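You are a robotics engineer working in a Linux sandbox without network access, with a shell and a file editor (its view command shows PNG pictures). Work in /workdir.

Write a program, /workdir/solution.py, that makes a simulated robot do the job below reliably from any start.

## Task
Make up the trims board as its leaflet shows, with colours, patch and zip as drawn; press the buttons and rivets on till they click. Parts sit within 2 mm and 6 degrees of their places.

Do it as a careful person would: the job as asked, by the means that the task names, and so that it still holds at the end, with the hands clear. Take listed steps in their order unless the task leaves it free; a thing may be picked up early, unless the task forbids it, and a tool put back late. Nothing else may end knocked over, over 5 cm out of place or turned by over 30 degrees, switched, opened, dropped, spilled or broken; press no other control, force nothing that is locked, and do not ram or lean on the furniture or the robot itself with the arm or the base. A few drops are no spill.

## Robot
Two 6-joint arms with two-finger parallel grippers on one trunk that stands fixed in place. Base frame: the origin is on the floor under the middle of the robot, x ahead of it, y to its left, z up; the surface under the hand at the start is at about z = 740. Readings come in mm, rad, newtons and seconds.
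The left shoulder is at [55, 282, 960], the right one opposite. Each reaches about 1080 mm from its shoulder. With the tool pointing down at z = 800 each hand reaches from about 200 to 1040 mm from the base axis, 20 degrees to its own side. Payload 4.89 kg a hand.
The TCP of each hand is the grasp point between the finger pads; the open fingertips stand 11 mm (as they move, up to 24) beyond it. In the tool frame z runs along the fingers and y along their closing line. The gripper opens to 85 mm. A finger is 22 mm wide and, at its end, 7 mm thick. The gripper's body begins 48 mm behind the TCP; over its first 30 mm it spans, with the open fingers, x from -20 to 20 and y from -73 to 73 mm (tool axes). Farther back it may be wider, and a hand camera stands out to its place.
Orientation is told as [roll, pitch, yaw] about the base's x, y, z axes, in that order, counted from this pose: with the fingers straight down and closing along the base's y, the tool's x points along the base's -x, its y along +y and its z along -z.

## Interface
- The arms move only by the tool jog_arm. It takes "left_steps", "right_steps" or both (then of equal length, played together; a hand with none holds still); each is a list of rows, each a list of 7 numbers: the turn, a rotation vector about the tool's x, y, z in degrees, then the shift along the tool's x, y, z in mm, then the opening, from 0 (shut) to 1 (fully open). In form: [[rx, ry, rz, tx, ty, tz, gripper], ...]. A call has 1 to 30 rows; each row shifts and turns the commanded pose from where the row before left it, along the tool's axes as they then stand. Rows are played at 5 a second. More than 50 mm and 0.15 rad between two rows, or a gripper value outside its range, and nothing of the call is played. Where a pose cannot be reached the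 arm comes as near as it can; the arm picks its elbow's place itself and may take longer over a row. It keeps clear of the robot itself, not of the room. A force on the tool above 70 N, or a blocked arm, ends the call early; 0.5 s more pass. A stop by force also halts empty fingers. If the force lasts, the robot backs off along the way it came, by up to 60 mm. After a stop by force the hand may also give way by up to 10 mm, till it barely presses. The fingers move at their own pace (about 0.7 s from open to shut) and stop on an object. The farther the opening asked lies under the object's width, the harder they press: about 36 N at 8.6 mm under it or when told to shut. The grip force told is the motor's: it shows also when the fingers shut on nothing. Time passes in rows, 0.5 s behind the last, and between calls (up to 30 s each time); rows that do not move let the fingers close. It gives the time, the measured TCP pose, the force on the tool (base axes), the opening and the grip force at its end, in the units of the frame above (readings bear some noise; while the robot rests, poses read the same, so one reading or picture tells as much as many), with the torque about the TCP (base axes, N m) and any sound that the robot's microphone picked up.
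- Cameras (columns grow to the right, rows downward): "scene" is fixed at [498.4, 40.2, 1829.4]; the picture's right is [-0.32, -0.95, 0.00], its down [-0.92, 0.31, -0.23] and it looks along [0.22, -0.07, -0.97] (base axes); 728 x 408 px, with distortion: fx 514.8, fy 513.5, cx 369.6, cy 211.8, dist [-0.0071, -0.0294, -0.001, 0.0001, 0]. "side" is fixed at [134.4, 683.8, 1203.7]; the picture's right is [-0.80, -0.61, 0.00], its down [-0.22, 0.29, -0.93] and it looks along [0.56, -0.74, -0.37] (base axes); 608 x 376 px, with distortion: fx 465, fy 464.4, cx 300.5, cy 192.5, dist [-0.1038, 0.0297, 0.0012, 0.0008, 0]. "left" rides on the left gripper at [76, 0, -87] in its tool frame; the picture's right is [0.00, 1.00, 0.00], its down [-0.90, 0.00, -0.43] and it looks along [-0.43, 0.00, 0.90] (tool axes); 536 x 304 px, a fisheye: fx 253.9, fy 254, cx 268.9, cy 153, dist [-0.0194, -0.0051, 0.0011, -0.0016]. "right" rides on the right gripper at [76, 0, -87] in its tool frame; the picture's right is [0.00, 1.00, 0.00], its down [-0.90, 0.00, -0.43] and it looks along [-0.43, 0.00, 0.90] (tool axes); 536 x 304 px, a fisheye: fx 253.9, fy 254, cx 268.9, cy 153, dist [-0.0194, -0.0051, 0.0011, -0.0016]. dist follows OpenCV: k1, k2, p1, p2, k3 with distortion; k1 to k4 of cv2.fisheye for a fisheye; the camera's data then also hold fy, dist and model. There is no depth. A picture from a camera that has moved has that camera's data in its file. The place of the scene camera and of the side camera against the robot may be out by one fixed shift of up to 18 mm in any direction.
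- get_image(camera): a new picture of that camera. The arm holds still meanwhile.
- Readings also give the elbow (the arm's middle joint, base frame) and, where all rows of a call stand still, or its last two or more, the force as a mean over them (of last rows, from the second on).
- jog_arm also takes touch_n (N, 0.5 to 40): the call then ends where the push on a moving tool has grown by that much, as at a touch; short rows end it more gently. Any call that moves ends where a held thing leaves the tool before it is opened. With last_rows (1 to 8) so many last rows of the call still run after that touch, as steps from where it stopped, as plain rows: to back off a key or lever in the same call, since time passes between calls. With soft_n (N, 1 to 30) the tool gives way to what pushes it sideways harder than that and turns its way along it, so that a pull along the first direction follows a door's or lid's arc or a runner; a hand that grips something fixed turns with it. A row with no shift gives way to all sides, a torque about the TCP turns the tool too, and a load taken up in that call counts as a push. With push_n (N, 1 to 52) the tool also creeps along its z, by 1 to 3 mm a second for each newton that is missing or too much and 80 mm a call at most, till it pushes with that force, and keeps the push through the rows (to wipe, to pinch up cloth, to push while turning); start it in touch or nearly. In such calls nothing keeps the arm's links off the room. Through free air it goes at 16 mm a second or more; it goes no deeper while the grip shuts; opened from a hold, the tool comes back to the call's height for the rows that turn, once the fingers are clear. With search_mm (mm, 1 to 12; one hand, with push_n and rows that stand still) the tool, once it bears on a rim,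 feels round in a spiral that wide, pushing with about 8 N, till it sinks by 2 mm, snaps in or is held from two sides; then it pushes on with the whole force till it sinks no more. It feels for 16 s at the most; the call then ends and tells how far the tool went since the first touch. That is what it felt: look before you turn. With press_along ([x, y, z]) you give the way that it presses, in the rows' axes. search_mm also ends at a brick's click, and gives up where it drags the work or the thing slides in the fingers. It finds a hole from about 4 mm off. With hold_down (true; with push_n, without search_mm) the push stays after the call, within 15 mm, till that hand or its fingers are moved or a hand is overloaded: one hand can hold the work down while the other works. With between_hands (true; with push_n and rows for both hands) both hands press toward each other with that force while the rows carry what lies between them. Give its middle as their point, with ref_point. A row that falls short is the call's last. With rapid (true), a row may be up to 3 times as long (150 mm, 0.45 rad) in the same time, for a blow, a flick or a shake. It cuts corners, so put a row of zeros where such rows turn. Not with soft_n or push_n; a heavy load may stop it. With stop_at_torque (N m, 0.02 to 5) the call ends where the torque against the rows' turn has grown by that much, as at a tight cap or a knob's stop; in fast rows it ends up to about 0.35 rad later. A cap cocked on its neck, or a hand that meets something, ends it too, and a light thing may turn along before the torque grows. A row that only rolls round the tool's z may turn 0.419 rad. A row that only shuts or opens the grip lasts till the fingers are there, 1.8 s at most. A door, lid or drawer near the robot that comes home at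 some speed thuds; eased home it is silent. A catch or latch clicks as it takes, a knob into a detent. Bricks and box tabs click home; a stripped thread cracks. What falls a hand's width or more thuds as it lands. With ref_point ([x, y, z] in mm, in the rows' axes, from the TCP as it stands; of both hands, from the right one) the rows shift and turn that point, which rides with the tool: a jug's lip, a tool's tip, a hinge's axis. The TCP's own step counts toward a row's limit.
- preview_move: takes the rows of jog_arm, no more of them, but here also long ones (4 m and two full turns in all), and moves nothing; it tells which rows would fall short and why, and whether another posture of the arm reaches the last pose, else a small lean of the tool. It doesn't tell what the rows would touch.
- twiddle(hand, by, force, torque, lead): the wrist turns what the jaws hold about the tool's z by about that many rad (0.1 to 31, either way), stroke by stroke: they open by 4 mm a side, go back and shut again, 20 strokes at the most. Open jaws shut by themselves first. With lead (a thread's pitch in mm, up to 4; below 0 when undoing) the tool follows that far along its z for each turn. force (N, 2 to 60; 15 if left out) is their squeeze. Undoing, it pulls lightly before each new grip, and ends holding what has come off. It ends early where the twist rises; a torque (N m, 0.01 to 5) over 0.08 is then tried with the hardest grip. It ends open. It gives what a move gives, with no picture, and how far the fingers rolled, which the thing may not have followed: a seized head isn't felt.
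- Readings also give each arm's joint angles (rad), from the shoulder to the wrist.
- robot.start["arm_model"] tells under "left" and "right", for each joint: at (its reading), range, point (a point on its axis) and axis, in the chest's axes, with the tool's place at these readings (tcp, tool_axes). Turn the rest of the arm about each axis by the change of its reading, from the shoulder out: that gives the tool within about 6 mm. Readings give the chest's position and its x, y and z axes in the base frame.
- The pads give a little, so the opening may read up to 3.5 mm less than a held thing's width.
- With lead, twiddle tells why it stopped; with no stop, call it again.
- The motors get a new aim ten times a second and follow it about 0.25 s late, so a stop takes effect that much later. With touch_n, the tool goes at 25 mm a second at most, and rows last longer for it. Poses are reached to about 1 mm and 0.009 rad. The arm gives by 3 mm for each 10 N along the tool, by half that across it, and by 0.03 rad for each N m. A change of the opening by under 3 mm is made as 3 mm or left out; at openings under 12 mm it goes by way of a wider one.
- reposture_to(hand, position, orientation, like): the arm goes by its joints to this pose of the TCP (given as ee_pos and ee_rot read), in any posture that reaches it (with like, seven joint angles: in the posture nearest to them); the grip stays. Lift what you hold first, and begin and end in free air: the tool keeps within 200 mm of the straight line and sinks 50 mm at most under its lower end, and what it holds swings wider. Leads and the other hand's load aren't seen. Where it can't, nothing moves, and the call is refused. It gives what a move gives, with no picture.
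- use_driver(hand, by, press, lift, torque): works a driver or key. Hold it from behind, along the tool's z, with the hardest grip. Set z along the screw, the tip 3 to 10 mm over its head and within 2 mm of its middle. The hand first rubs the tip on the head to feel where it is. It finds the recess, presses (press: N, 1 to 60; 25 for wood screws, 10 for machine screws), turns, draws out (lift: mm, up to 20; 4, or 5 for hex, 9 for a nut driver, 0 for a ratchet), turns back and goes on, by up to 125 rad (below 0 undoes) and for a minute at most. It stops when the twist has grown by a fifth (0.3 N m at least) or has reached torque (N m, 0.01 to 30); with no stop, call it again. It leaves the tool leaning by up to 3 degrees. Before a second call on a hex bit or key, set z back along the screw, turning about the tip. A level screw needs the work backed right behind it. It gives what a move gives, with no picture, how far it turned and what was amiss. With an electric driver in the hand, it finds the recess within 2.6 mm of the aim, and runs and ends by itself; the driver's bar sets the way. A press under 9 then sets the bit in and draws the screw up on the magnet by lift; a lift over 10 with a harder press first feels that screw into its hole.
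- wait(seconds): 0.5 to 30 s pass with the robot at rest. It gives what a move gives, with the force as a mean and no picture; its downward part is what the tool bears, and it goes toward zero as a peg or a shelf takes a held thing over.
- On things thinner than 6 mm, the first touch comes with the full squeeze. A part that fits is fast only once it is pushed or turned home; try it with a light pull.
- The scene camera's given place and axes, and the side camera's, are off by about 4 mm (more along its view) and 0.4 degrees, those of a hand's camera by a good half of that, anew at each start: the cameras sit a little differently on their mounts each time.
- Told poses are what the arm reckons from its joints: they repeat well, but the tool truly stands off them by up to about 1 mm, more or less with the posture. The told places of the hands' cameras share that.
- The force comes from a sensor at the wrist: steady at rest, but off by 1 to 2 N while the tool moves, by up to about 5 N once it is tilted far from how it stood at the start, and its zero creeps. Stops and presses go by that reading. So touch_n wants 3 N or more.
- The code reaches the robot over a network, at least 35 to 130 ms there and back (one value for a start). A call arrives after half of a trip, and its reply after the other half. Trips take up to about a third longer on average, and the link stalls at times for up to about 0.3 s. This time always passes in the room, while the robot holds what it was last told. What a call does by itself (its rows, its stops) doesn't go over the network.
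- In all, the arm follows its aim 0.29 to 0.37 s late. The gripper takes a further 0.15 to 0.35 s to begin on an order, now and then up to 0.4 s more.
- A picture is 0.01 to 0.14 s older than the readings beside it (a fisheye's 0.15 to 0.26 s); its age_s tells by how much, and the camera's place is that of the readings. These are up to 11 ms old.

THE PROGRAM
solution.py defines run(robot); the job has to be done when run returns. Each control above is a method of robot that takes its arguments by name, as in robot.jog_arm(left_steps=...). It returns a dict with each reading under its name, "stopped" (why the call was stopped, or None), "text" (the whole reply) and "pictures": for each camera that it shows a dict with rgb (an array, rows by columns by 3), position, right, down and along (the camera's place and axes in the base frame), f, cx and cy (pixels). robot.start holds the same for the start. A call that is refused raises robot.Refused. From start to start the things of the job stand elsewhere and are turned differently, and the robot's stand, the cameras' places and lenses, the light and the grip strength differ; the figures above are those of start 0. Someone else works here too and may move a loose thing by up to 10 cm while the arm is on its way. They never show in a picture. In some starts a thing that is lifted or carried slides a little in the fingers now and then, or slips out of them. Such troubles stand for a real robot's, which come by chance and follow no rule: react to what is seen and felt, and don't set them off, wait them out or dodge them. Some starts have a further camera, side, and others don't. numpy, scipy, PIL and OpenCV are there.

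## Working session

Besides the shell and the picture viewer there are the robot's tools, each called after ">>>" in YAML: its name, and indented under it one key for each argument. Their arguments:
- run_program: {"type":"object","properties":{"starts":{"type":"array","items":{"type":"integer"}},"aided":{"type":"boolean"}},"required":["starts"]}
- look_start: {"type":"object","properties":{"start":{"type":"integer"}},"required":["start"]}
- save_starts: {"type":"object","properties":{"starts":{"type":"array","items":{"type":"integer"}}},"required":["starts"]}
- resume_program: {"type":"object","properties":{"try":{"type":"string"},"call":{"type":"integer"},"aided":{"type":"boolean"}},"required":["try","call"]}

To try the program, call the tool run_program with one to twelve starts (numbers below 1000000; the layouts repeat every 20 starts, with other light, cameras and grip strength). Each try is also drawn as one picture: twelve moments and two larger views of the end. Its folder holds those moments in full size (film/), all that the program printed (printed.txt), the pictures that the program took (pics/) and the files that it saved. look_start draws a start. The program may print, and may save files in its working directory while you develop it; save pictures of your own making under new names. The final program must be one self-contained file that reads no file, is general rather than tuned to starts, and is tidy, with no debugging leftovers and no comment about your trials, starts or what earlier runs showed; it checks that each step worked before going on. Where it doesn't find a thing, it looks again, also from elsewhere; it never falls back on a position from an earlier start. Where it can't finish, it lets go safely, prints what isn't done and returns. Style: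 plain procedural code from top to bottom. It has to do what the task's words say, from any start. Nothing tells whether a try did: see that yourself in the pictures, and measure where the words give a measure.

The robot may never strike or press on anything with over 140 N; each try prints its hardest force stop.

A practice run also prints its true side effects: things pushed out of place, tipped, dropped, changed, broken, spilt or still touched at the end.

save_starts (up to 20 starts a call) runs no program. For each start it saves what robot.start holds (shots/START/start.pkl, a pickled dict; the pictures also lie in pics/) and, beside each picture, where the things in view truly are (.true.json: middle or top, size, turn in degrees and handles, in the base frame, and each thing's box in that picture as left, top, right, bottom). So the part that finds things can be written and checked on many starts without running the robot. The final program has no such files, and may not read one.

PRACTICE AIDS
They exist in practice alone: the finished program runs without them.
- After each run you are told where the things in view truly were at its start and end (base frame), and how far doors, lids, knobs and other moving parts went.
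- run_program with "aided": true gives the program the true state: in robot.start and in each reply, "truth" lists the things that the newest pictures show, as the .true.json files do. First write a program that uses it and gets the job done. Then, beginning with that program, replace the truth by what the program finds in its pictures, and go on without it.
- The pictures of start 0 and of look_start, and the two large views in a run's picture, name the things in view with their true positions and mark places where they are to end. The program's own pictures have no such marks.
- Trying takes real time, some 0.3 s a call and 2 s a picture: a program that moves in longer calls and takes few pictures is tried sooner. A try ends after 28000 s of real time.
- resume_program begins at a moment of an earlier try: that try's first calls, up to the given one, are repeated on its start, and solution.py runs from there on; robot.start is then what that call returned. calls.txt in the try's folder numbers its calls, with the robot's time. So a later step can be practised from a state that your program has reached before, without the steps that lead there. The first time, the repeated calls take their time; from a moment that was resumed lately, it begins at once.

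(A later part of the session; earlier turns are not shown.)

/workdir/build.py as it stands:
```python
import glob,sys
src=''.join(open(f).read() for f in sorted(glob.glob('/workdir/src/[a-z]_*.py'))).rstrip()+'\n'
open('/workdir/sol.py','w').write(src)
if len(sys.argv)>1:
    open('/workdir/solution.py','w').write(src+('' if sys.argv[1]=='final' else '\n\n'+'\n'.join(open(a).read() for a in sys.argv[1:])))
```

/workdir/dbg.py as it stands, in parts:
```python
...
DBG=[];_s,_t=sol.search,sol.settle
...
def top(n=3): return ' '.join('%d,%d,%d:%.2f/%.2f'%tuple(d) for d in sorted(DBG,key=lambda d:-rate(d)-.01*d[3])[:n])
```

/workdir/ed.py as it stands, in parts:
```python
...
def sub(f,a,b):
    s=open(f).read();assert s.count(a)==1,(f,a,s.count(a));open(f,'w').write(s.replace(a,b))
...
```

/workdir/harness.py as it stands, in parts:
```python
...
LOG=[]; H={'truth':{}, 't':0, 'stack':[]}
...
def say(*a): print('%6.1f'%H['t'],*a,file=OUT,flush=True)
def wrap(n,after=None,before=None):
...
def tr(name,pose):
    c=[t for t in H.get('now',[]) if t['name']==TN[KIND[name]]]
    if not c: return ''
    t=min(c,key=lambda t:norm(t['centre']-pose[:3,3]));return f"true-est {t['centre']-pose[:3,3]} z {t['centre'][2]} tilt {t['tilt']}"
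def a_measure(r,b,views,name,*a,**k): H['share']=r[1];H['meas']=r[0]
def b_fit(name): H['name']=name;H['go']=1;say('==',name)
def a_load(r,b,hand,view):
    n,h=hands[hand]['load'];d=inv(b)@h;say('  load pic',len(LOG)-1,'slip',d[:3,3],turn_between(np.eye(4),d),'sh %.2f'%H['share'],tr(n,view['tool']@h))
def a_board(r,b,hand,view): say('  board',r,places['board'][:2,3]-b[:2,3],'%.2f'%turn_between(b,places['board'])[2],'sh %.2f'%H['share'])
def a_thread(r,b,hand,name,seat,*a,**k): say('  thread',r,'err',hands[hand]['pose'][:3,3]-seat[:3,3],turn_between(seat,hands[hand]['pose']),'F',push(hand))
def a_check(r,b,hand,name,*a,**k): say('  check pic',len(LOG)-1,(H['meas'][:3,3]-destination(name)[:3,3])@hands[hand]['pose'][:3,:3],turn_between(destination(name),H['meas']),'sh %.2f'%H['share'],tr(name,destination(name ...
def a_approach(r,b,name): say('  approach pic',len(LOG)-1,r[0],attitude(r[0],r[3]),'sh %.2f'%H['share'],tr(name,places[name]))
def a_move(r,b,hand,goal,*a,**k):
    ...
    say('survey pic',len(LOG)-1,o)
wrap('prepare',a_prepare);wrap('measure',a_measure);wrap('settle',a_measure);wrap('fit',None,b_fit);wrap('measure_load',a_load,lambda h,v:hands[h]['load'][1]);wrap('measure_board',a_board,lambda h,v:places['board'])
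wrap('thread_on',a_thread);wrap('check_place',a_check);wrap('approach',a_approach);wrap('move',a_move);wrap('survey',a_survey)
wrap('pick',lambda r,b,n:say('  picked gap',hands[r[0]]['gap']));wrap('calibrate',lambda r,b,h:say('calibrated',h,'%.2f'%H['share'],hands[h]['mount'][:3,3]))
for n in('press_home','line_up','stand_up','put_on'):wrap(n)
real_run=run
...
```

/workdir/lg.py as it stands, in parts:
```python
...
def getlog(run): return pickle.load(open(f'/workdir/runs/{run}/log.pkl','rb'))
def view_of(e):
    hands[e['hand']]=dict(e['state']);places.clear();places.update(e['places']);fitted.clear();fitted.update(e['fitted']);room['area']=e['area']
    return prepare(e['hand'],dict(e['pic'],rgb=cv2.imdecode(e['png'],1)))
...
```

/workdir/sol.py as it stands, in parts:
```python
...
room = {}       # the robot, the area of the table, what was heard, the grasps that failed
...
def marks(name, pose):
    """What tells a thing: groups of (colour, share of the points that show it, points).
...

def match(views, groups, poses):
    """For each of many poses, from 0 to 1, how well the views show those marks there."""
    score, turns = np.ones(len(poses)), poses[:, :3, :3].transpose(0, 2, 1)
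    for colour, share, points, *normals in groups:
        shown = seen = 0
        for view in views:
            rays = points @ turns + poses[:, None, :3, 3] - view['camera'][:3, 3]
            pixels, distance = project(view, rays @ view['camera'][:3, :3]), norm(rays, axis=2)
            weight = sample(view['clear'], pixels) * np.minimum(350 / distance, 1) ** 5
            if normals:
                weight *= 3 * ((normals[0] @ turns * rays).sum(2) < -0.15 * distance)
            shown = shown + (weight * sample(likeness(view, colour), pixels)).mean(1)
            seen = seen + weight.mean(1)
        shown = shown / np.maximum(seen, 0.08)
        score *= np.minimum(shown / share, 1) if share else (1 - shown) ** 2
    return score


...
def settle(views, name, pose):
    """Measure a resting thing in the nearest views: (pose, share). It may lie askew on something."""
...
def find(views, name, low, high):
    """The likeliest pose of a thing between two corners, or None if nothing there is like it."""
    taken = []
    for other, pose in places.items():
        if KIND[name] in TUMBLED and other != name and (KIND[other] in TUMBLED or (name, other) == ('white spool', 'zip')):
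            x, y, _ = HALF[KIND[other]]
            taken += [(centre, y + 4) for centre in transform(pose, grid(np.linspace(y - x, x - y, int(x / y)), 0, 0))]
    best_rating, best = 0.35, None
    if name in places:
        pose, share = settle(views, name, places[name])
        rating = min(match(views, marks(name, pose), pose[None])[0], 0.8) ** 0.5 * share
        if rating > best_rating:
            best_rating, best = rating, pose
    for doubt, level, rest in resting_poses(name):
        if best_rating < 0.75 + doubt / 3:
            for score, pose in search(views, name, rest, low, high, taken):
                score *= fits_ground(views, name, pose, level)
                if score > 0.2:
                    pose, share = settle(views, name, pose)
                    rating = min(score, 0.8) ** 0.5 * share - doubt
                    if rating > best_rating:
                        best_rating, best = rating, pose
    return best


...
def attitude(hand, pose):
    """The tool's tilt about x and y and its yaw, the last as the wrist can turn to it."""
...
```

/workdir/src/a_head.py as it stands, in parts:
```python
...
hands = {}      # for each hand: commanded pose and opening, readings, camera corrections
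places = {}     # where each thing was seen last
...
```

```bash
cd /workdir && cat src/d_task.py
```

```text
# ---------------------------------------------------------------- looking round

def get_ready(robot):
    for store in (hands, places, fitted, snapped, room):
        store.clear()
    room.update(robot=robot, heard=[], failed=[], rounds=itertools.cycle(SURVEYS))
    for hand in SIDE:
        shoulder = np.add(robot.start['chest position'], robot.start['arm_model'][hand]['point'][0])
        hands[hand] = dict(shoulder=shoulder, mount=np.eye(4), cast=table_colour(robot.start['pictures'][hand]),
                           opening=1.0, load=None, parked=True)
    note_readings(robot.start)
    for state in hands.values():
        state.update(aim=state['pose'], zero=state['force'])


def find_table_and_board():
    views = [prepare(hand, room['robot'].start['pictures'][hand]) for hand in SIDE]
    for x, y in ((720, 250), (560, 200), (780, 300)):
        for hand in SIDE:
            hover(hand, tool_pose((x, y * SIDE[hand], TABLE + 305)))
            hands[hand]['parked'] = False
            views.append(look(hand))
        room['area'] = table_area(views)
        board = None if room['area'] is None else find(views, 'board', *room['area'])
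        if board is not None:
            note_place('board', board)
            return
    raise Trouble('the trims board is nowhere to be seen')


def note_place(name, pose):
    """Keep a thing's pose in mind; what is on the board goes with the board."""
    places[name] = pose
    places.update({part: destination(part) for part in fitted})


def calibrate(hand):
    """Find how the camera truly sits on this hand, from three looks at the bare board."""
    for attempt in range(3):
        views = []
        for yaw, height, back in ((-90, 110, 10), (0, 145, 30), (90, 110, 10)):
            above = tool_pose(places['board'][:3, 3] + (0, 0, height + 15 * attempt), yaw)
            travel(hand, above @ pose_at((back, 0, 0)), FULL_GAP)
            views.append(look(hand))
        board, share, mount = measure(views, 'board', places['board'], (8, 8, 0, 0, 0, 3), (10, 5, 3, 2),
                                      (3, 3, 3, 0.4, 0.4, 0.4))
        if share > 0.85:
            hands[hand]['mount'] = mount
            note_place('board', board)
            return
        survey(['board'])
    raise Trouble(f'the {hand} camera does not show the board clearly')


def survey(names):
    """Look over the whole table for these things; for those that don't show, again from elsewhere."""
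    (_, right), (foot, left) = room['area']
    for name in set(names) - {'board'}:
        places.pop(name, None)
    names = sorted(names, key=lambda name: (name != 'board', COLOUR[name] == 'silver', COLOUR[name] == 'white'))
    for height, stops in itertools.islice(room['rounds'], len(SURVEYS)):
        views = []
        for hand in sorted(SIDE, key=lambda hand: hands[hand]['parked']):
            for back, aside in stops:
                views.append(look_from(hand, (foot - back, (left + right) / 2 + aside * SIDE[hand], TABLE + height)))
        for name in list(names):
            pose = find(views, name, *room['area'])
            if pose is not None:
                note_place(name, pose)
                names.remove(name)
        if not names:
            return


def look_from(hand, position):
    travel(hand, tool_pose(position), None if hands[hand]['load'] else FULL_GAP)
    return without_load(hand, look(hand))


def close_views(pose):
    """Three close looks at one spot, from different sides."""
    x, y = pose[:2, 3]
    return [look_from(nearer_hand(pose), (min(x + ahead, room['area'][1, 0] - 10), y + aside, CLEAR + 25))
            for ahead, aside in ((25, -75), (25, 75), (-25, 0))]


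def without_load(hand, view):
    if not hands[hand]['load']:
        return view
    name, hold = hands[hand]['load']
    return masked(view, [corners_of(name, view['tool'] @ hold)])


def without_spools(views):
    spools = [corners_of(name, pose) for name, pose in places.items() if KIND[name] == 'spool']
    return [masked(view, spools) for view in views]


def find_nearby(views, name):
    """Bring a loose part's pose up to date. Tells how far that is from where it was thought to be."""
    middle = places[name][:3, 3]
    pose = find(views, name, np.maximum(middle[:2] - 120, room['area'][0]), np.minimum(middle[:2] + 120, room['area'][1]))
    if pose is None:
        raise Trouble(f'the {name} is not where it was')
    note_place(name, pose)
    return norm(pose[:2, 3] - middle[:2])


def measure_board(views):
    """Bring the board's pose up to date from close views. Tells whether it was still there."""
    board, share, _ = measure(without_spools(views), 'board', places['board'], (1.5, 1.5, 0.1, 0, 0, 0.5))
    if share > 0.7:
        note_place('board', at_height(board, BOARD))
    return share > 0.7


def measure_load(hand, view):
    """Bring the pose of the part in the fingers up to date; it may have slid between the pads."""
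    name, hold = hands[hand]['load']
    kind, views = KIND[name], [dict(view, camera=inv(view['tool']) @ view['camera'])]
    if kind in HEAD:
        tight, loose, slips = (0.1, 0, 0, 0, 0, 0), (1, 0, 0, 0, 0, 0), grid(range(-8, 9, 2), 0, 0)
    else:
        tight, loose = (0.5, 0.2, 0.1, 0.1, 0.5 if kind in CARDS else 0.1, 0.3), (2, 0.2, 1, 0.1, 2, 0.3)
        slips = grid(range(-9, 10, 3), (0, 4, 8), range(-12, 13, 6))
    hold, share, _ = measure(views, name, hold, tight, (2.5, 2.5))
    if share < 0.8:
        starts = [nudged(hold, (x, 0, z), (0, pitch, 0)) for x, z, pitch in slips]
        slid, better, _ = max((measure(views, name, start, loose, (4, 2.5)) for start in starts), key=lambda fit: fit[1])
        if better > max(share + 0.2, 0.75) and (kind not in HEAD or norm(slid - hold) > 1):
            hold = slid
        share = max(share, better)
    if share < 0.4:
        raise Trouble(f'the {name} is not straight in the fingers')
    hands[hand]['load'] = name, hold


def is_seated(views, name):
    """Whether the views show the part at its place; before its click it may stand a little higher."""
    kind = KIND[name]
    place = nudged(destination(name), (0, 0, 1.2 * (kind in HEAD and name not in snapped)))
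    views = views if kind == 'spool' else without_spools(views)
    slack = (2, 2, 0.5, 0.3, 3, 3) if kind in CARDS else (2, 2, 0, 0, 0, 0)
    pose, share, _ = measure(views, name, place, slack, (3, 2))
    score = match(views, marks(name, place), place[None])[0]
    near = norm(pose[:3, 3] - place[:3, 3]) < 2 and norm(turn_between(pose, place)) < 2
    return near and share > 0.6 and score > 0.1 or kind in HEAD and score > 0.6


def check_place(hand, name):
    views = [look(hand)]
    if not measure_board(views) or not is_seated(views, name):
        raise Trouble(f'the {name} does not show in its place')


def look_at_place(name):
    """Close views of a part's place, with the board found anew if it has been moved."""
    for _ in range(3):
        views = close_views(destination(name))
        if measure_board(views):
            return views
        survey(['board'])
    raise Trouble('the board does not show clearly')


# ---------------------------------------------------------------- the steps

def approach(name):
    """Bring a hand over a part, measuring it on the way: (hand, hold, the tool's pose to grip)."""
    views = []
    for _ in range(7):
        hand, hold, tool = plan(name)
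        here = hands[hand]['aim']
        if len(views) > 1 and norm(here[:2, 3] - tool[:2, 3]) < 3 and norm(turn_between(here, tool)) < 12:
            return hand, hold, tool
        above = nudged(tool, (0, 0, 40 if KIND[name] == 'spool' else 25))
        if not views:
            inward = tool[:2, 1] * np.sign(tool[:3, 1] @ (hands[hand]['shoulder'] - tool[:3, 3]))
            above = nudged(above, (*50 * inward, 50))
        travel(hand, above, open_gap(name))
        if len(views) > 2:
            return hand, hold, tool
        views.append(look(hand))
        if find_nearby(views[-1:], name) > 12:
            views = []
        elif len(views) > 1:
            find_nearby(views, name)
    raise Trouble(f'the {name} does not keep still')


def check_grip(hand):
    name, _ = hands[hand]['load']
    width = 2 * HALF[KIND[name]][1]
    if hands[hand]['gap'] < hands[hand]['opening'] * FULL_GAP + 2:
        hands[hand]['load'] = None
    if abs(hands[hand]['gap'] - width + 0.5) > 2.5:
        raise Trouble(f'the {name} is not rightly in the fingers')


def pick(name):
    """Take a part off whatever it rests on. Gives the hand, and whether the part had tumbled."""
    hand, hold, tool = approach(name)
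    state = hands[hand]
    room['failed'].append(tool)
    if move(hand, tool, step=3, touch=4):
        short = state['pose'][2, 3] - tool[2, 3]
        move(hand, nudged(state['aim'], (0, 0, 0.7)))
        if short > 3:
            raise Trouble(f'something is in the way at the {name}')
    width = 2 * HALF[KIND[name]][1]
    set_gap(hand, 0 if KIND[name] in HEAD else width - 5)
    if abs(state['gap'] - width + 0.5) > 2.5:
        set_gap(hand, open_gap(name))
        raise Trouble(f'the fingers missed the {name}')
    room['failed'].pop()
    state['load'] = name, nudged(hold, transform(inv(state['pose']), tool[:3, 3]) * (1, 0, 1))
    tumbled = is_tumbled(places.pop(name))
    move(hand, nudged(state['aim'], (0, 0, 16)), step=4)
    check_grip(hand)
    return hand, tumbled


def release(hand):
    name, hold = hands[hand]['load']
    hands[hand]['load'] = None
    note_place(name, hands[hand]['pose'] @ hold)
    set_gap(hand, open_gap(name))


def free_spots(hand, name):
    """Spots at the front of the table that show bare all round, those on the hand's side first."""
    (_, right), (foot, left) = room['area']
    middle = (left + right) / 2
    reach = max(HALF[KIND[name]]) + 30
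    area = np.concatenate([circle(radius, 0, 24)[0] for radius in np.arange(4, reach + 1, 6)])
    for aside in (150, -60):
        spots = grid(foot - np.arange(330, 451, 20), middle + SIDE[hand] * (aside + np.arange(-100, 101, 25)), TABLE)
        view = look_from(hand, (foot - 330, middle + SIDE[hand] * aside, TABLE + 240))
        bare = match([view], [('table', 1, area)], np.array([pose_at(spot) for spot in spots]))
        for index in np.argsort(-bare):
            if bare[index] > max(0.75, bare.max() - 0.04):
                yield spots[index]


def set_down(hand):
    """Set the held part on the bare table, turned upright as far as the hand can lean."""
    name, hold = hands[hand]['load']
    lean = np.clip(np.degrees(np.arctan2(hold[0, 2], -hold[2, 2])), -36, 72 if KIND[name] == 'spool' else 65)
    for spot in free_spots(hand, name):
        tool = pose_at(spot, (0, 0, 90 * SIDE[hand])) @ inv(pose_at(hold[:3, 3], (0, -lean, 0)) @ DOWN)
        swing = pose_at(spot, (0, 0, arm_posture(hand, tool)[0] - 10 * SIDE[hand])) @ pose_at(-spot)
        tool = swing @ tool
        lowest = min(hand_corners(tool, hands[hand]['gap'])[:, 2].min(), corners_of(name, tool @ hold)[:, 2].min())
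        tool = nudged(tool, (0, 0, TABLE - lowest))
        if awkwardness(hand, tool, 50, obstacles(name), 20) < 5:
            break
    else:
        raise Trouble(f'there is no room to set the {name} down')
    travel(hand, nudged(tool, (0, 0, 120)))
    hover(hand, nudged(tool, (0, 0, 15)), step=25)
    move(hand, nudged(tool, (0, 0, -10)), step=1, touch=4)
    release(hand)
    move(hand, nudged(hands[hand]['aim'], (0, 0, 20)) @ pose_at((0, 0, -35)), step=10)
    note_place(name, pose_at(spot + (0, 0, HALF[KIND[name]][2])))


def fetch(name):
    """Take a part in a hand, standing it up first if it has tumbled. Gives the hand."""
    for _ in range(5):
        hand, tumbled = pick(name)
        if not tumbled:
            return hand
        set_down(hand)
        if KIND[name] in HEAD:
            find_nearby(close_views(places[name]), name)
    raise Trouble(f'the {name} will not stand up')


def line_up(hand, name):
    """Bring the held part over its place, measuring both: the tool's pose with the part seated."""
    def seat():
        return destination(name) @ turn @ inv(hands[hand]['load'][1])

    for _ in range(3):
        cost, turn = plan_placing(hand, name, hands[hand]['load'][1], obstacles(name))
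        if cost == np.inf:
            raise Trouble(f'the {name} cannot be put on the way it is held')
        for height in (75, ENTRY[KIND[name]][0] + 12):
            travel(hand, nudged(seat(), (0, 0, height)))
            check_grip(hand)
            view = look(hand)
            if height < 75 or KIND[name] not in HEAD:
                measure_load(hand, view)
            if not measure_board([without_load(hand, view)]):
                break
        else:
            return seat()
        survey(['board'])
    raise Trouble('the board does not show clearly')


def thread_on(hand, name, seat):
    """Lower the held part over its pins, trying a little to each side if need be. Tells whether it went on."""
    kind, state = KIND[name], hands[hand]
    entry, stop = ENTRY[kind]
    stop = max(stop, BOARD + 0.5 - hand_corners(seat, state['gap'])[:, 2].min())
    hover(hand, nudged(seat, (0, 0, entry + 7)), step=4)
    for x, y in ((0, 0), (1.3, 0), (-1.3, 0), (2.6, 0), (-2.6, 0), (0, 1.3), (0, -1.3)):
        tried = nudged(seat, (seat[:3, :2] @ (x, y)) * (1, 1, 0))
        hover(hand, nudged(tried, (0, 0, entry + 3)), step=2)
        if kind in HEAD:
            move(hand, nudged(tried, (0, 0, stop - 3)), step=1, rest=1)
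            if state['pose'][2, 3] - seat[2, 3] < stop + 1.3:
                return True
        else:
            move(hand, nudged(tried, (0, 0, entry - 2.5)), step=1, rest=1)
            if push(hand)[2] < 2.5:
                move(hand, nudged(tried, (0, 0, stop - (kind == 'spool'))), step=2, touch=6)
                return state['pose'][2, 3] - seat[2, 3] < stop + 3
        move(hand, nudged(tried, (0, 0, entry + 4)), step=3)
    return False


def put_on(hand, name):
    room['heard'].clear()
    snapped.discard(name)
    for _ in range(2):
        if thread_on(hand, name, line_up(hand, name)):
            release(hand)
            hover(hand, nudged(hands[hand]['aim'], (0, 0, 35)), step=10)
            listen_for(name)
            check_place(hand, name)
            return
    raise Trouble(f'the {name} does not go on')


def listen_for(name):
    """Tells whether the part has clicked, and not sprung off since."""
    if room['heard']:
        (snapped.discard if room['heard'][-1] == 'pop' else snapped.add)(name)
        room['heard'].clear()
    return name in snapped


def press_home(hand, name):
    """Press a button or a rivet down with the shut fingertips until it clicks."""
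    top = nudged(destination(name), (0, 0, HALF[KIND[name]][2] + 1))
    points, options = obstacles(name), []
    for lean, spin in itertools.product(range(-32, 33, 8), range(0, 360, 10)):
        tip = pose_at((-10 * np.sign(lean), 0, fingertip(0)), (0, -lean, 0)) @ DOWN
        tool = nudged(top, turn=(0, 0, spin)) @ inv(tip)
        effort = abs(lean) + norm(attitude(hand, tool) - attitude(hand, hands[hand]['aim'])) / 30
        options.append((effort + awkwardness(hand, tool, 0, points, 3), tool))
    cost, tool = min(options, key=lambda option: option[0])
    if cost == np.inf:
        raise Trouble(f'there is no room to press the {name}')
    travel(hand, nudged(tool, (0, 0, 30)), gap=0)
    hover(hand, nudged(tool, (0, 0, 3)), step=10)
    offset = np.array([0, 0, 1.0])
    while not listen_for(name) and push(hand)[2] < 52 and offset[2] > -40:
        offset += np.r_[0.15 * push(hand)[:2], -4]
        move(hand, nudged(tool, offset), step=1.5)
    move(hand, nudged(tool, (0, 0, 30)), step=8)
    hover(hand, hands[hand]['aim'], gap=50)
    if not listen_for(name):
        raise Trouble(f'the {name} did not click')
    check_place(hand, name)


def empty_hands():
    for hand in SIDE:
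        if hands[hand]['load']:
            set_down(hand)


def fit(name, in_doubt=False):
    """Get one part onto its place. After a mishap, look where everything is and go on from there."""
    for _ in range(6):
        try:
            empty_hands()
            hand = nearer_hand(destination(name))
            if not in_doubt or not is_seated(look_at_place(name), name):
                if in_doubt or name not in places:
                    survey([part for part in LEAFLET if part not in fitted])
                    if name not in places:
                        raise Trouble(f'the {name} is nowhere to be seen')
                    find_nearby(close_views(places[name]), name)
                hand = fetch(name)
                put_on(hand, name)
            if KIND[name] in HEAD and not listen_for(name):
                press_home(hand, name)
            fitted.add(name)
            note_place(name, destination(name))
            return
        except Trouble as trouble:
            print(f'Looking again: {trouble}.')
            in_doubt = True
    raise Trouble(f'the {name} could not be put on')


def check_all():
    """Look the finished board over, and see to whatever does not show in its place."""
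    views = look_at_place('zip')
    for name in [name for name in LEAFLET if not is_seated(views, name)]:
        if not is_seated(look_at_place(name), name):
            fitted.discard(name)
            if KIND[name] in ('zip', 'spool'):
                fit(name, in_doubt=True)


def run(robot):
    get_ready(robot)
    try:
        find_table_and_board()
        for hand in ('right', 'left'):
            calibrate(hand)
        survey(LEAFLET)
        for name in LEAFLET:
            fit(name)
        check_all()
    except Trouble as trouble:
        print(f'Stopped: {trouble}.')
    for tidy in (empty_hands, lambda: park('left'), lambda: park('right')):
        try:
            tidy()
        except Trouble as trouble:
            print(f'While drawing back: {trouble}.')
    missing = [name for name in LEAFLET if name not in fitted]
    print('Not done: ' + ', '.join(missing) if missing else 'The trims board is made up.')
```

```bash
cd /workdir && python3 - <<'E'
s=open('harness.py').read()
s=s.replace("def b_fit(name):","def b_fit(name,*a,**k):")
s=s.replace("attitude(r[0],r[3])","attitude(r[0],r[2])")
s=s.replace("for n in('press_home','line_up','stand_up','put_on'):wrap(n)",
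"""for n in('press_home','line_up','put_on','fetch','check_all','close_views','look_at_place'):wrap(n)
wrap('set_down',lambda r,b,h:say('  set down',b,places[b][:3,3]),lambda h:hands[h]['load'][0])
wrap('is_seated',lambda r,b,v,n:None if r else say('  NOT seated',n,'sh %.2f'%H['share'],'pic',len(LOG)-1))
wrap('find_nearby',lambda r,b,v,n:say('  nearby moved %.1f'%r,'pic',len(LOG)-1,tr(n,places[n]),'zz %.2f'%places[n][2,2]) if r>4 else None)""")
open('harness.py','w').write(s)
E
cat h_drop.py; cat h_spools.py; cat t9.py; cat t7.py; cat lg.py; cat par.sh; cat show.py; cat ed.py; python3 build.py harness.py && python3 -c "import solution"
```

```text
rng=np.random.default_rng(1)
def fit(name):
    global rng
    if KIND[name]=='spool': return
    H['name']=name;H['go']=1;say('==',name)
    rng=np.random.default_rng(int(abs(places[name][0,3])*100))
    src=places[name].copy();hand,flip=pick(name)
    a=raised(hand,hands[hand]['aim']);move(hand,a)
    d=(destination(name)[:3,3]-src[:3,3])*(1,1,0);f=rng.uniform(.1,.9)
    move(hand,within_reach(hand,nudged(a,d*max(0,f-40/norm(d)))))
    move(hand,within_reach(hand,nudged(a,d*f+40*d/norm(d))),gap=open_gap(name),step=20,rest=8)
    hands[hand]['load']=None
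    c=src[:3,3]+d*f;before=set(H['truth']);H['stack'].append('wide')
    for dy in (0,90):
        travel(hand,tool_pose((c[0]+20,c[1]+dy,TABLE+220)),FULL_GAP);look(hand)
    H['stack'].pop()
    new=[k for k in H['truth'] if k not in before and k[0]==TN[KIND[name]]]
    if not new or new[-1][1][2]<730: say('lost');return
    p=np.array(new[-1][1]);say('fell from',c[:2],'to',p,H['truth'][new[-1]]);H['stack'].append('inspect')
    for z in (850,800):
        for yaw in (-100,0,100):
            t=tool_pose((p[0],p[1],z),yaw)@pose_at((0 if z>820 else -15,0,0))
            if awkwardness(hand,t,FULL_GAP,obstacles(name))<5:
                travel(hand,t,FULL_GAP);look(hand);LOG[-1]['target']=H['truth'][new[-1]]
    H['stack'].pop()
    if name=='red button':
        H['stack'].append('last');old=dict(places);survey(['board']);H['stack'].pop()
_fit=fit
def fit(name):
    if KIND[name] in ('spool',): _fit(name)
from lg import *
from dbg import DBG,top,rate
def tilt(P): return np.degrees(np.arccos(np.clip(P[2,2],-1,1)))
for r in sorted(glob.glob('runs/01[34]*'))[int(sys.argv[1])::2]:
    r=r[5:];L=getlog(r)
    for n in LEAFLET:
        if r<'014': E=[e for e in L if e.get('target') and e['name']==n][:3]
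        else: E=[e for e in L if e['name']==n and e['stack']==[]]
        if not E: continue
        V=[view_of(e) for e in E];t=true_of(E[0],n,np.array(E[0]['target']['centre']) if r<'014' else V[0]['tool'][:3,3]);c=np.array(t['centre']);del DBG[:];t0=time.time()
        P=find(V,n,c-25,c+25)
        if P is None: print(r,n,'NONE',c,t['tilt'],top());continue
        e=P[:3,3]-c+(0,0,2.5*(n=='zip'));bad=norm(e)>2.5 or abs(tilt(P)-t['tilt'])>5
        print(r[-7:],n,e.round(1),'tilt %d/%d'%(tilt(P),t['tilt']),top(3 if bad else 1),'!!'*int(bad),'yaw %d/%d'%(np.degrees(np.arctan2(P[1,2],P[0,2])),t['yaw']) if 30<t['tilt']<90 else '',flush=True)
from lg import *
from truth import things
from dbg import DBG,top,rate
import off
def test(r,V):
    n=int(r.split('start')[1])%20;T=things(n);t0=time.time()
    for name in sorted(LEAFLET,key=lambda n:COLOUR[n] in('white','silver')):
        del DBG[:];P=find(V,name,*room['area'])
        if P is None: print(r,name,'NONE',top());continue
        places[name]=P
        q=min([t for t in T if t['name']==TN[KIND[name]]],key=lambda t:norm(t['centre'][:2]-P[:2,3]));e=norm(q['centre']-P[:3,3])
        if e>4.5 or max(map(rate,DBG))<.55: print(r,name,'%.0f'%e,q['centre'],top(),'%.0fs'%(time.time()-t0),flush=True)
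CAL=pickle.load(open('cal.pkl','rb'))
for r in sorted(sum([glob.glob('runs/'+a) for a in sys.argv[2:]],[]))[int(sys.argv[1])::2]:
    r=r[5:]
    if r<'010':
        if 'start21' in r: continue
        L=off.load(r);off.setup(L)
        for h in SIDE: hands[h]['mount']=CAL[r,h]
        V=[off.mkview(p) for p in L if p['tag'] in('survey','mid')];room['area']=table_area(V);places.clear();places['board']=CAL[r,'left','B']
    else:
        L=getlog(r);V=[view_of(e) for e in [e for e in L if 'survey' in e['stack']][:4]]
    test(r,V)
import subprocess;subprocess.run(['python3','/workdir/build.py'])
import sol,glob,pickle,time,sys,os
from sol import *
from mont import mont
np.set_printoptions(suppress=True, precision=2, linewidth=200)
TN={'board':'trims board','zip':'zip card','patch':'waist patch','rivet':'patch rivet','button':'tack button','spool':'sample spool'}
def getlog(run): return pickle.load(open(f'/workdir/runs/{run}/log.pkl','rb'))
def view_of(e):
    hands[e['hand']]=dict(e['state']);places.clear();places.update(e['places']);fitted.clear();fitted.update(e['fitted']);room['area']=e['area']
    return prepare(e['hand'],dict(e['pic'],rgb=cv2.imdecode(e['png'],1)))
def draw(v,name,pose,half=None,k=4,pts=True):
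    tc=inv(v['camera'])@pose;P,_=outline(name,inv(tc)[:3,3])[:2];uv=project(v,transform(tc,P))
    c=(uv.min(0)+uv.max(0))/2;half=half or int(abs(uv-c).max()+10);o=np.round(c).astype(int)-half
    im=cv2.getRectSubPix(v['rgb'],(2*half+1,)*2,tuple(map(float,np.round(c))));im=cv2.resize(im,None,fx=k,fy=k,interpolation=cv2.INTER_CUBIC)
    if pts:
        for q in uv: cv2.circle(im,tuple(map(int,(q-o+.5)*k)),1,(0,255,0),-1)
        E=find_edges(v,name,tc,2)
        for q,f in zip(E[1],E[3]):
            if f: cv2.circle(im,tuple(map(int,(q-o+.5)*k)),1,(255,0,255),-1)
    return np.ascontiguousarray(im[::-1,::-1])
def true_of(e,name,near):
    c=[t for t in e['truth'] or [] if t['name']==TN[KIND[name]]]
    return min(c,key=lambda t:norm(t['centre']-near)) if c else None
s=$1;shift;python3 build.py
OMP_NUM_THREADS=1 python3 $s 0 "$@" > o0.txt 2>&1 & sleep 2; OMP_NUM_THREADS=1 python3 $s 1 "$@" > o1.txt 2>&1; wait; cat o0.txt o1.txt
from lg import *
# usage: show.py cols half k run:i,i ...
ims=[];lab=[];cols,half,k=map(int,sys.argv[1:4])
for a in sys.argv[4:]:
    run,idx=a.split(':');L=getlog(run.replace('_','_start'))
    for i in map(int,idx.split(',')):
        e=L[i];v=view_of(e);n=e['name']
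        v['rgb']=(255*(v['rgb']/255)**.75).astype(np.uint8)
        if half==0: ims.append(cv2.resize(v['rgb'][::-1,::-1],None,fx=k,fy=k));lab.append(f'{run} {i}');continue
        est=destination(n) if 'check_place' in e['stack'] else places[n] if n in places else v['tool']@e['state']['load'][1]
        ims.append(draw(v,n,est,half,k));lab.append(f'{run} {i}')
mont(ims,cols,1,'v/a.png',lab)
A,B,C,D='src/a_head.py','src/b_vision.py','src/c_motion.py','src/d_task.py'
def sub(f,a,b):
    s=open(f).read();assert s.count(a)==1,(f,a,s.count(a));open(f,'w').write(s.replace(a,b))
def fn(f,name,new):
    import re
    s=open(f).read();m=re.search(r'^def '+name+r'\(.*?(?=^def |^# ----|\Z)',s,re.S|re.M);assert m,name
    open(f,'w').write(s[:m.start()]+(new.strip('\n')+'\n\n\n' if new.strip() else '')+s[m.end():])
```

>>> run_program:
  starts: [8,10,13,17]
  aided: true

```text
start 8: the program ran to its end; ended at 77 s after 38 calls; force stops 0; side effects: none; picture: runs/015_start8/film.png
truly, at the start (base frame, mm): trims board middle [721.0, -77.0, 761.0], turned 171.0 degrees; sample spool middle [861.0, -444.0, 775.0], turned 104.0 degrees; sample spool middle [918.0, -287.0, 767.0], turned 48.0 degrees; sample spool middle [809.0, -422.0, 775.0], turned 111.0 degrees; waist patch middle [793.0, 113.0, 758.0], turned -83.0 degrees; zip card middle [762.0, -438.0, 761.0], turned -83.0 degrees; tack button middle [885.0, 148.0, 761.0], turned -83.0 degrees; tack button middle [874.0, 248.0, 761.0], turned -83.0 degrees; tack button middle [891.0, 99.0, 761.0], turned -83.0 degrees; tack button middle [879.0, 198.0, 761.0], turned -83.0 degrees; patch rivet middle [779.0, 237.0, 759.0], turned -83.0 degrees; patch rivet middle [784.0, 192.0, 759.0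], turned -83.0 degrees; button board middle [827.0, 167.0, 749.0], turned -83.0 degrees; spool board middle [806.0, -432.0, 750.0], turned -83.0 degrees
truly, at the end (base frame, mm): trims board middle [721.0, -77.0, 761.0], turned 171.0 degrees; sample spool middle [861.0, -444.0, 775.0], turned 104.0 degrees; sample spool middle [918.0, -287.0, 767.0], turned 48.0 degrees; sample spool middle [809.0, -422.0, 775.0], turned 111.0 degrees; waist patch middle [793.0, 113.0, 758.0], turned -83.0 degrees; zip card middle [762.0, -438.0, 761.0], turned -83.0 degrees; tack button middle [885.0, 148.0, 761.0], turned -83.0 degrees; tack button middle [874.0, 248.0, 761.0], turned -83.0 degrees; tack button middle [891.0, 99.0, 761.0], turned -83.0 degrees; tack button middle [879.0, 198.0, 761.0], turned -83.0 degrees; patch rivet middle [779.0, 237.0, 759.0], turned -83.0 degrees; patch rivet middle [784.0, 192.0, 759.0], turned -83.0 degrees; button board middle [827.0, 167.0, 749.0], turned -83.0 degrees; tension bar leaflet middle [1054.0, 95.0, 873.0], turned -90.0 degrees; spool board middle [806.0, -432.0, 750.0], turned -83.0 degrees; trims board leaflet middle [1054.0, -345.0, 873.0], turned -90.0 degrees
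Looking again: the zip is not where it was.
CRASH

start 10: the program ran to its end; ended at 90 s after 41 calls; force stops 0; side effects: tr card is still touched; picture: runs/015_start10/film.png
truly, at the start (base frame, mm): trims board middle [598.0, 40.0, 761.0], turned -2.0 degrees; sample spool middle [535.0, -265.0, 755.0], turned 95.0 degrees; sample spool middle [708.0, -203.0, 775.0], turned -111.0 degrees; sample spool middle [605.0, -124.0, 755.0], turned 173.0 degrees; waist patch middle [579.0, 246.0, 758.0], turned -91.0 degrees; zip card middle [641.0, -266.0, 761.0], turned -96.0 degrees; tack button middle [674.0, 269.0, 761.0], turned -91.0 degrees; tack button middle [677.0, 369.0, 761.0], turned -91.0 degrees; tack button middle [673.0, 219.0, 761.0], turned -91.0 degrees; tack button middle [675.0, 319.0, 761.0], turned -91.0 degrees; patch rivet middle [582.0, 371.0, 759.0], turned -91.0 degrees; patch rivet middle [581.0, 326.0, 759.0], turned -91.0 degrees; button board middle [620.0, 295.0, 749.0], turned -91.0 degrees; spool board middle [686.0, -271.0, 750.0], turned -96.0 degrees; trims board leaflet middle [911.0, -208.0, 873.0], turned -90.0 degrees
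truly, at the end (base frame, mm): trims board middle [598.0, 40.0, 761.0], turned -2.0 degrees; sample spool middle [535.0, -265.0, 755.0], turned 95.0 degrees; sample spool middle [708.0, -203.0, 775.0], turned -111.0 degrees; sample spool middle [605.0, -124.0, 755.0], turned 173.0 degrees; waist patch middle [579.0, 246.0, 758.0], turned -91.0 degrees; zip card middle [558.0, 39.0, 833.0], turned -1.0 degrees; tack button middle [674.0, 269.0, 761.0], turned -91.0 degrees; tack button middle [677.0, 369.0, 761.0], turned -91.0 degrees; tack button middle [673.0, 219.0, 761.0], turned -91.0 degrees; tack button middle [675.0, 319.0, 761.0], turned -91.0 degrees; patch rivet middle [582.0, 371.0, 759.0], turned -91.0 degrees; patch rivet middle [581.0, 326.0, 759.0], turned -91.0 degrees; button board middle [620.0, 295.0, 749.0], turned -91.0 degrees; spool board middle [686.0, -271.0, 750.0], turned -96.0 degrees; tension bar leaflet middle [904.0, 245.0, 873.0], turned -90.0 degrees; trims board leaflet middle [911.0, -208.0, 873.0], turned -90.0 degrees
CRASH

start 13: the program ran to its end; ended at 102 s after 41 calls; force stops 0; side effects: tr card is still touched; picture: runs/015_start13/film.png
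truly, at the start (base frame, mm): trims board middle [562.0, 75.0, 761.0], turned -23.0 degrees; sample spool middle [701.0, -313.0, 775.0], turned 164.0 degrees; sample spool middle [623.0, -111.0, 755.0], turned 3.0 degrees; sample spool middle [569.0, -129.0, 767.0], turned -25.0 degrees; waist patch middle [615.0, 300.0, 758.0], turned -84.0 degrees; zip card middle [568.0, -253.0, 761.0], turned -88.0 degrees; tack button middle [707.0, 335.0, 761.0], turned -84.0 degrees; tack button middle [696.0, 434.0, 761.0], turned -84.0 degrees; tack button middle [712.0, 285.0, 761.0], turned -84.0 degrees; tack button middle [702.0, 385.0, 761.0], turned -84.0 degrees; patch rivet middle [602.0, 424.0, 759.0], turned -84.0 degrees; patch rivet middle [607.0, 379.0, 759.0], turned -84.0 degrees; spool board middle [613.0, -252.0, 750.0], turned -88.0 degrees; button board middle [650.0, 354.0, 749.0], turned -84.0 degrees; trims board leaflet middle [909.0, -149.0, 873.0], turned -91.0 degrees; tension bar leaflet middle [904.0, 295.0, 873.0], turned -90.0 degrees
truly, at the end (base frame, mm): trims board middle [562.0, 75.0, 761.0], turned -23.0 degrees; sample spool middle [701.0, -313.0, 775.0], turned 164.0 degrees; sample spool middle [623.0, -111.0, 755.0], turned 3.0 degrees; sample spool middle [569.0, -129.0, 767.0], turned -25.0 degrees; waist patch middle [615.0, 300.0, 758.0], turned -84.0 degrees; zip card middle [525.0, 88.0, 834.0], turned -23.0 degrees; tack button middle [707.0, 335.0, 761.0], turned -84.0 degrees; tack button middle [696.0, 434.0, 761.0], turned -84.0 degrees; tack button middle [712.0, 285.0, 761.0], turned -84.0 degrees; tack button middle [702.0, 385.0, 761.0], turned -84.0 degrees; patch rivet middle [602.0, 424.0, 759.0], turned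 -84.0 degrees; patch rivet middle [607.0, 379.0, 759.0], turned -84.0 degrees; button board middle [650.0, 354.0, 749.0], turned -84.0 degrees; spool board middle [613.0, -252.0, 750.0], turned -88.0 degrees; tension bar leaflet middle [904.0, 295.0, 873.0], turned -90.0 degrees; trims board leaflet middle [909.0, -149.0, 873.0], turned -91.0 degrees
CRASH

start 17: the program ran to its end; ended at 97 s after 41 calls; force stops 0; side effects: tr card is still touched; picture: runs/015_start17/film.png
truly, at the start (base frame, mm): trims board middle [803.0, 32.0, 761.0], turned -166.0 degrees; sample spool middle [879.0, -396.0, 755.0], turned 165.0 degrees; sample spool middle [949.0, -112.0, 755.0], turned -4.0 degrees; sample spool middle [898.0, -223.0, 775.0], turned 131.0 degrees; waist patch middle [778.0, 254.0, 758.0], turned -100.0 degrees; zip card middle [799.0, -237.0, 761.0], turned -99.0 degrees; tack button middle [876.0, 263.0, 761.0], turned -100.0 degrees; tack button middle [893.0, 361.0, 761.0], turned -100.0 degrees; tack button middle [868.0, 213.0, 761.0], turned -100.0 degrees; tack button middle [885.0, 312.0, 761.0], turned -100.0 degrees; patch rivet middle [799.0, 377.0, 759.0], turned -100.0 degrees; patch rivet middle [792.0, 332.0, 759.0], turned -100.0 degrees; spool board middle [844.0, -244.0, 750.0], turned -99.0 degrees; button board middle [826.0, 296.0, 749.0], turned -100.0 degrees
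truly, at the end (base frame, mm): trims board middle [803.0, 32.0, 761.0], turned -166.0 degrees; sample spool middle [879.0, -396.0, 755.0], turned 165.0 degrees; sample spool middle [949.0, -112.0, 755.0], turned -4.0 degrees; sample spool middle [898.0, -223.0, 775.0], turned 131.0 degrees; waist patch middle [778.0, 254.0, 758.0], turned -100.0 degrees; zip card middle [837.0, 42.0, 833.0], turned -166.0 degrees; tack button middle [876.0, 263.0, 761.0], turned -100.0 degrees; tack button middle [893.0, 361.0, 761.0], turned -100.0 degrees; tack button middle [868.0, 213.0, 761.0], turned -100.0 degrees; tack button middle [885.0, 312.0, 761.0], turned -100.0 degrees; patch rivet middle [799.0, 377.0, 759.0], turned -100.0 degrees; patch rivet middle [792.0, 332.0, 759.0], turned -100.0 degrees; button board middle [826.0, 296.0, 749.0], turned -100.0 degrees; spool board middle [844.0, -244.0, 750.0], turned -99.0 degrees; tension bar leaflet middle [1104.0, 245.0, 873.0], turned -90.0 degrees; trims board leaflet middle [1104.0, -195.0, 873.0], turned -90.0 degrees
CRASH
```

```bash
cd /workdir && for s in 8 10; do cat runs/015_start$s/dev.txt; done
```

```text
  21.4 calibrated right 1.00 [-1.63 -1.16  2.23]
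  38.1 calibrated left 1.00 [ 2.63 -0.61 -1.07]
  54.0 survey pic 13 []
  54.0 == zip
  68.2 TROUBLE find_nearby the zip is not where it was pic 14
  77.0 Traceback (most recent call last):
  File "solution.py", line 1333, in run
    try: real_run(Spy(robot))
         ~~~~~~~~^^^^^^^^^^^^
  File "solution.py", line 1250, in run
    fit(name)
    ~~~^^^^^^
  File "solution.py", line 1276, in g
    r=f(*a,**k)
  File "solution.py", line 1213, in fit
    if not in_doubt or not is_seated(look_at_place(name), name):
                                     ~~~~~~~~~~~~~^^^^^^
  File "solution.py", line 1276, in g
    r=f(*a,**k)
  File "solution.py", line 991, in look_at_place
    if measure_board(views):
       ~~~~~~~~~~~~~^^^^^^^
  File "solution.py", line 1275, in g
    b=before(*a,**k) if before else None
      ~~~~~~^^^^^^^^
TypeError: <lambda>() missing 1 required positional argument: 'v'

  77.0 END cpu 15 pics 18 ['black button', 'first rivet', 'gold button', 'green spool', 'patch', 'red button', 'second rivet', 'silver button', 'white spool', 'yellow spool', 'zip']
  23.0 calibrated right 0.99 [-1.18 -3.02  0.91]
  39.8 calibrated left 0.99 [ 0.78 -0.28 -0.44]
  56.0 survey pic 13 []
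  56.0 == zip
  78.2   approach pic 15 right [ 0.    0.   84.11] sh 0.99 true-est [-0.45 -0.21  2.5 ] z 761.0 tilt 0
  84.4   picked gap 31.9
  89.4   load pic 16 slip [ 0.72 -0.06 -0.02] [0.   0.02 0.2 ] sh 0.94 true-est [-0.52 -0.28  3.11] z 833.0 tilt 0
  89.4 Traceback (most recent call last):
  File "solution.py", line 1333, in run
    try: real_run(Spy(robot))
         ~~~~~~~~^^^^^^^^^^^^
  File "solution.py", line 1250, in run
    fit(name)
    ~~~^^^^^^
  File "solution.py", line 1276, in g
    r=f(*a,**k)
  File "solution.py", line 1220, in fit
    put_on(hand, name)
    ~~~~~~^^^^^^^^^^^^
  File "solution.py", line 1276, in g
    r=f(*a,**k)
  File "solution.py", line 1159, in put_on
    if thread_on(hand, name, line_up(hand, name)):
                             ~~~~~~~^^^^^^^^^^^^
  File "solution.py", line 1276, in g
    r=f(*a,**k)
  File "solution.py", line 1125, in line_up
    if not measure_board([without_load(hand, view)]):
           ~~~~~~~~~~~~~^^^^^^^^^^^^^^^^^^^^^^^^^^^^
  File "solution.py", line 1275, in g
    b=before(*a,**k) if before else None
      ~~~~~~^^^^^^^^
TypeError: <lambda>() missing 1 required positional argument: 'v'

  89.4 END cpu 19 pics 17 ['black button', 'first rivet', 'gold button', 'green spool', 'patch', 'red button', 'second rivet', 'silver button', 'white spool', 'yellow spool', 'zip']
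```

```bash
cd /workdir && python3 - <<'E'
s=open('harness.py').read()
s=s.replace("def a_board(r,b,hand,view):","def a_board(r,b,views):").replace("lambda h,v:places['board']","lambda v:places['board']")
open('harness.py','w').write(s)
E
cat dbg.py; rm -f v/a.png; python3 show.py 1 0 2 015_8:14; cat > t.py <<'E'
from lg import *
from dbg import DBG,top,rate
L=getlog('015_start8');e=L[14];v=view_of(e);n='zip'
print(places[n],room['area'])
pose,share=settle([v],n,places[n]);print(share,pose[:3,3]-places[n][:3,3],[match([v],[g],pose[None]) for g in marks(n,pose)])
m=places[n][:2,3]
print(find([v],n,m-120,m+120),top())
E
python3 t.py
```

```text
import sol
DBG=[];_s,_t=sol.search,sol.settle
def s(*a,**k):
    for r in _s(*a,**k): DBG.append([*r[1][:3,3],r[0],0]);yield r
def t(*a,**k):
    r=_t(*a,**k)
    if DBG: DBG[-1][4]=r[1]
    return r
sol.search,sol.settle=s,t
def rate(d): return min(d[3],.8)**.5*d[4]
def top(n=3): return ' '.join('%d,%d,%d:%.2f/%.2f'%tuple(d) for d in sorted(DBG,key=lambda d:-rate(d)-.01*d[3])[:n])
[[   0.13    0.99    0.    762.08]
 [  -0.99    0.13    0.   -437.97]
 [   0.      0.      1.    758.5 ]
 [   0.      0.      0.      1.  ]] [[ 480. -590.]
 [ 960.  340.]]
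0.9811320754716981 [-0.13  0.77  0.  ] [array([0.]), array([1.]), array([1.])]
None 
```

View /workdir/v/a.png

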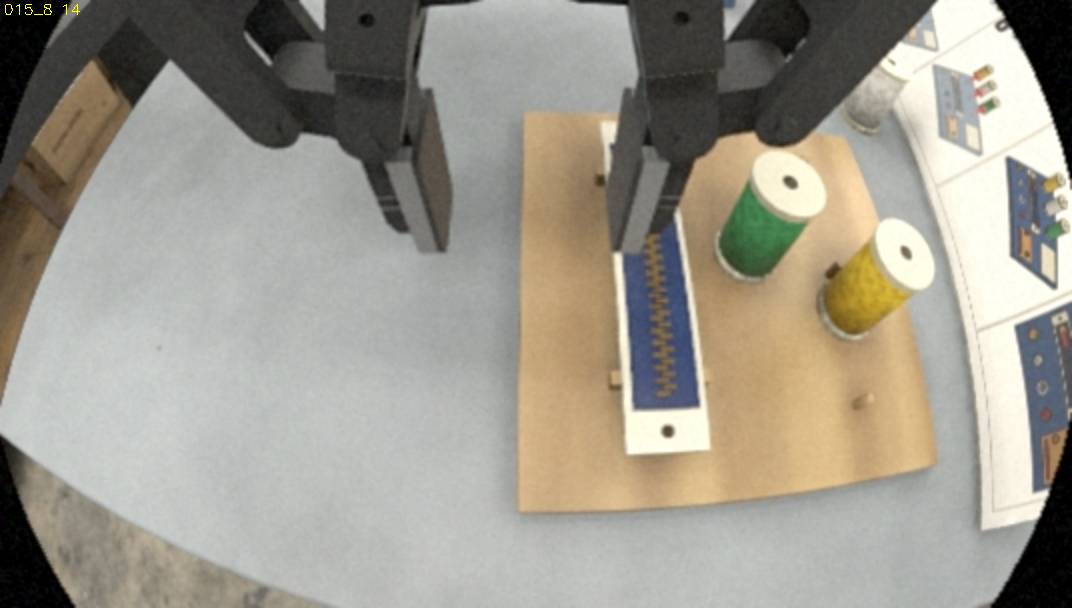

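```bash
cd /workdir && python3 - <<'E'
from ed import *
sub(B,'''def match(views, groups, poses):
    """For each of many poses, from 0 to 1, how well the views show those marks there."""''','''def match(views, groups, poses, benefit=0):
    """For each of many poses, from 0 to 1, how well the views show those marks there.

    Marks that are out of sight count as missing, or, with the benefit of the doubt, as shown.
    """''')
sub(B,"        shown = shown / np.maximum(seen, 0.08)\n","        shown = (shown + benefit * share * np.maximum(0.08 - seen, 0)) / np.maximum(seen, 0.08)\n")
sub(B,"min(match(views, marks(name, pose), pose[None])[0], 0.8)","min(match(views, marks(name, pose), pose[None], benefit=0.8)[0], 0.8)")
E
python3 build.py harness.py; python3 t.py | tail -5
```

```text
0.9811320754716981 [-0.13  0.77  0.  ] [array([0.]), array([1.]), array([1.])]
[[   0.13    0.99    0.    761.95]
 [  -0.99    0.13    0.   -437.2 ]
 [   0.      0.      1.    758.5 ]
 [   0.      0.      0.      1.  ]] 
```

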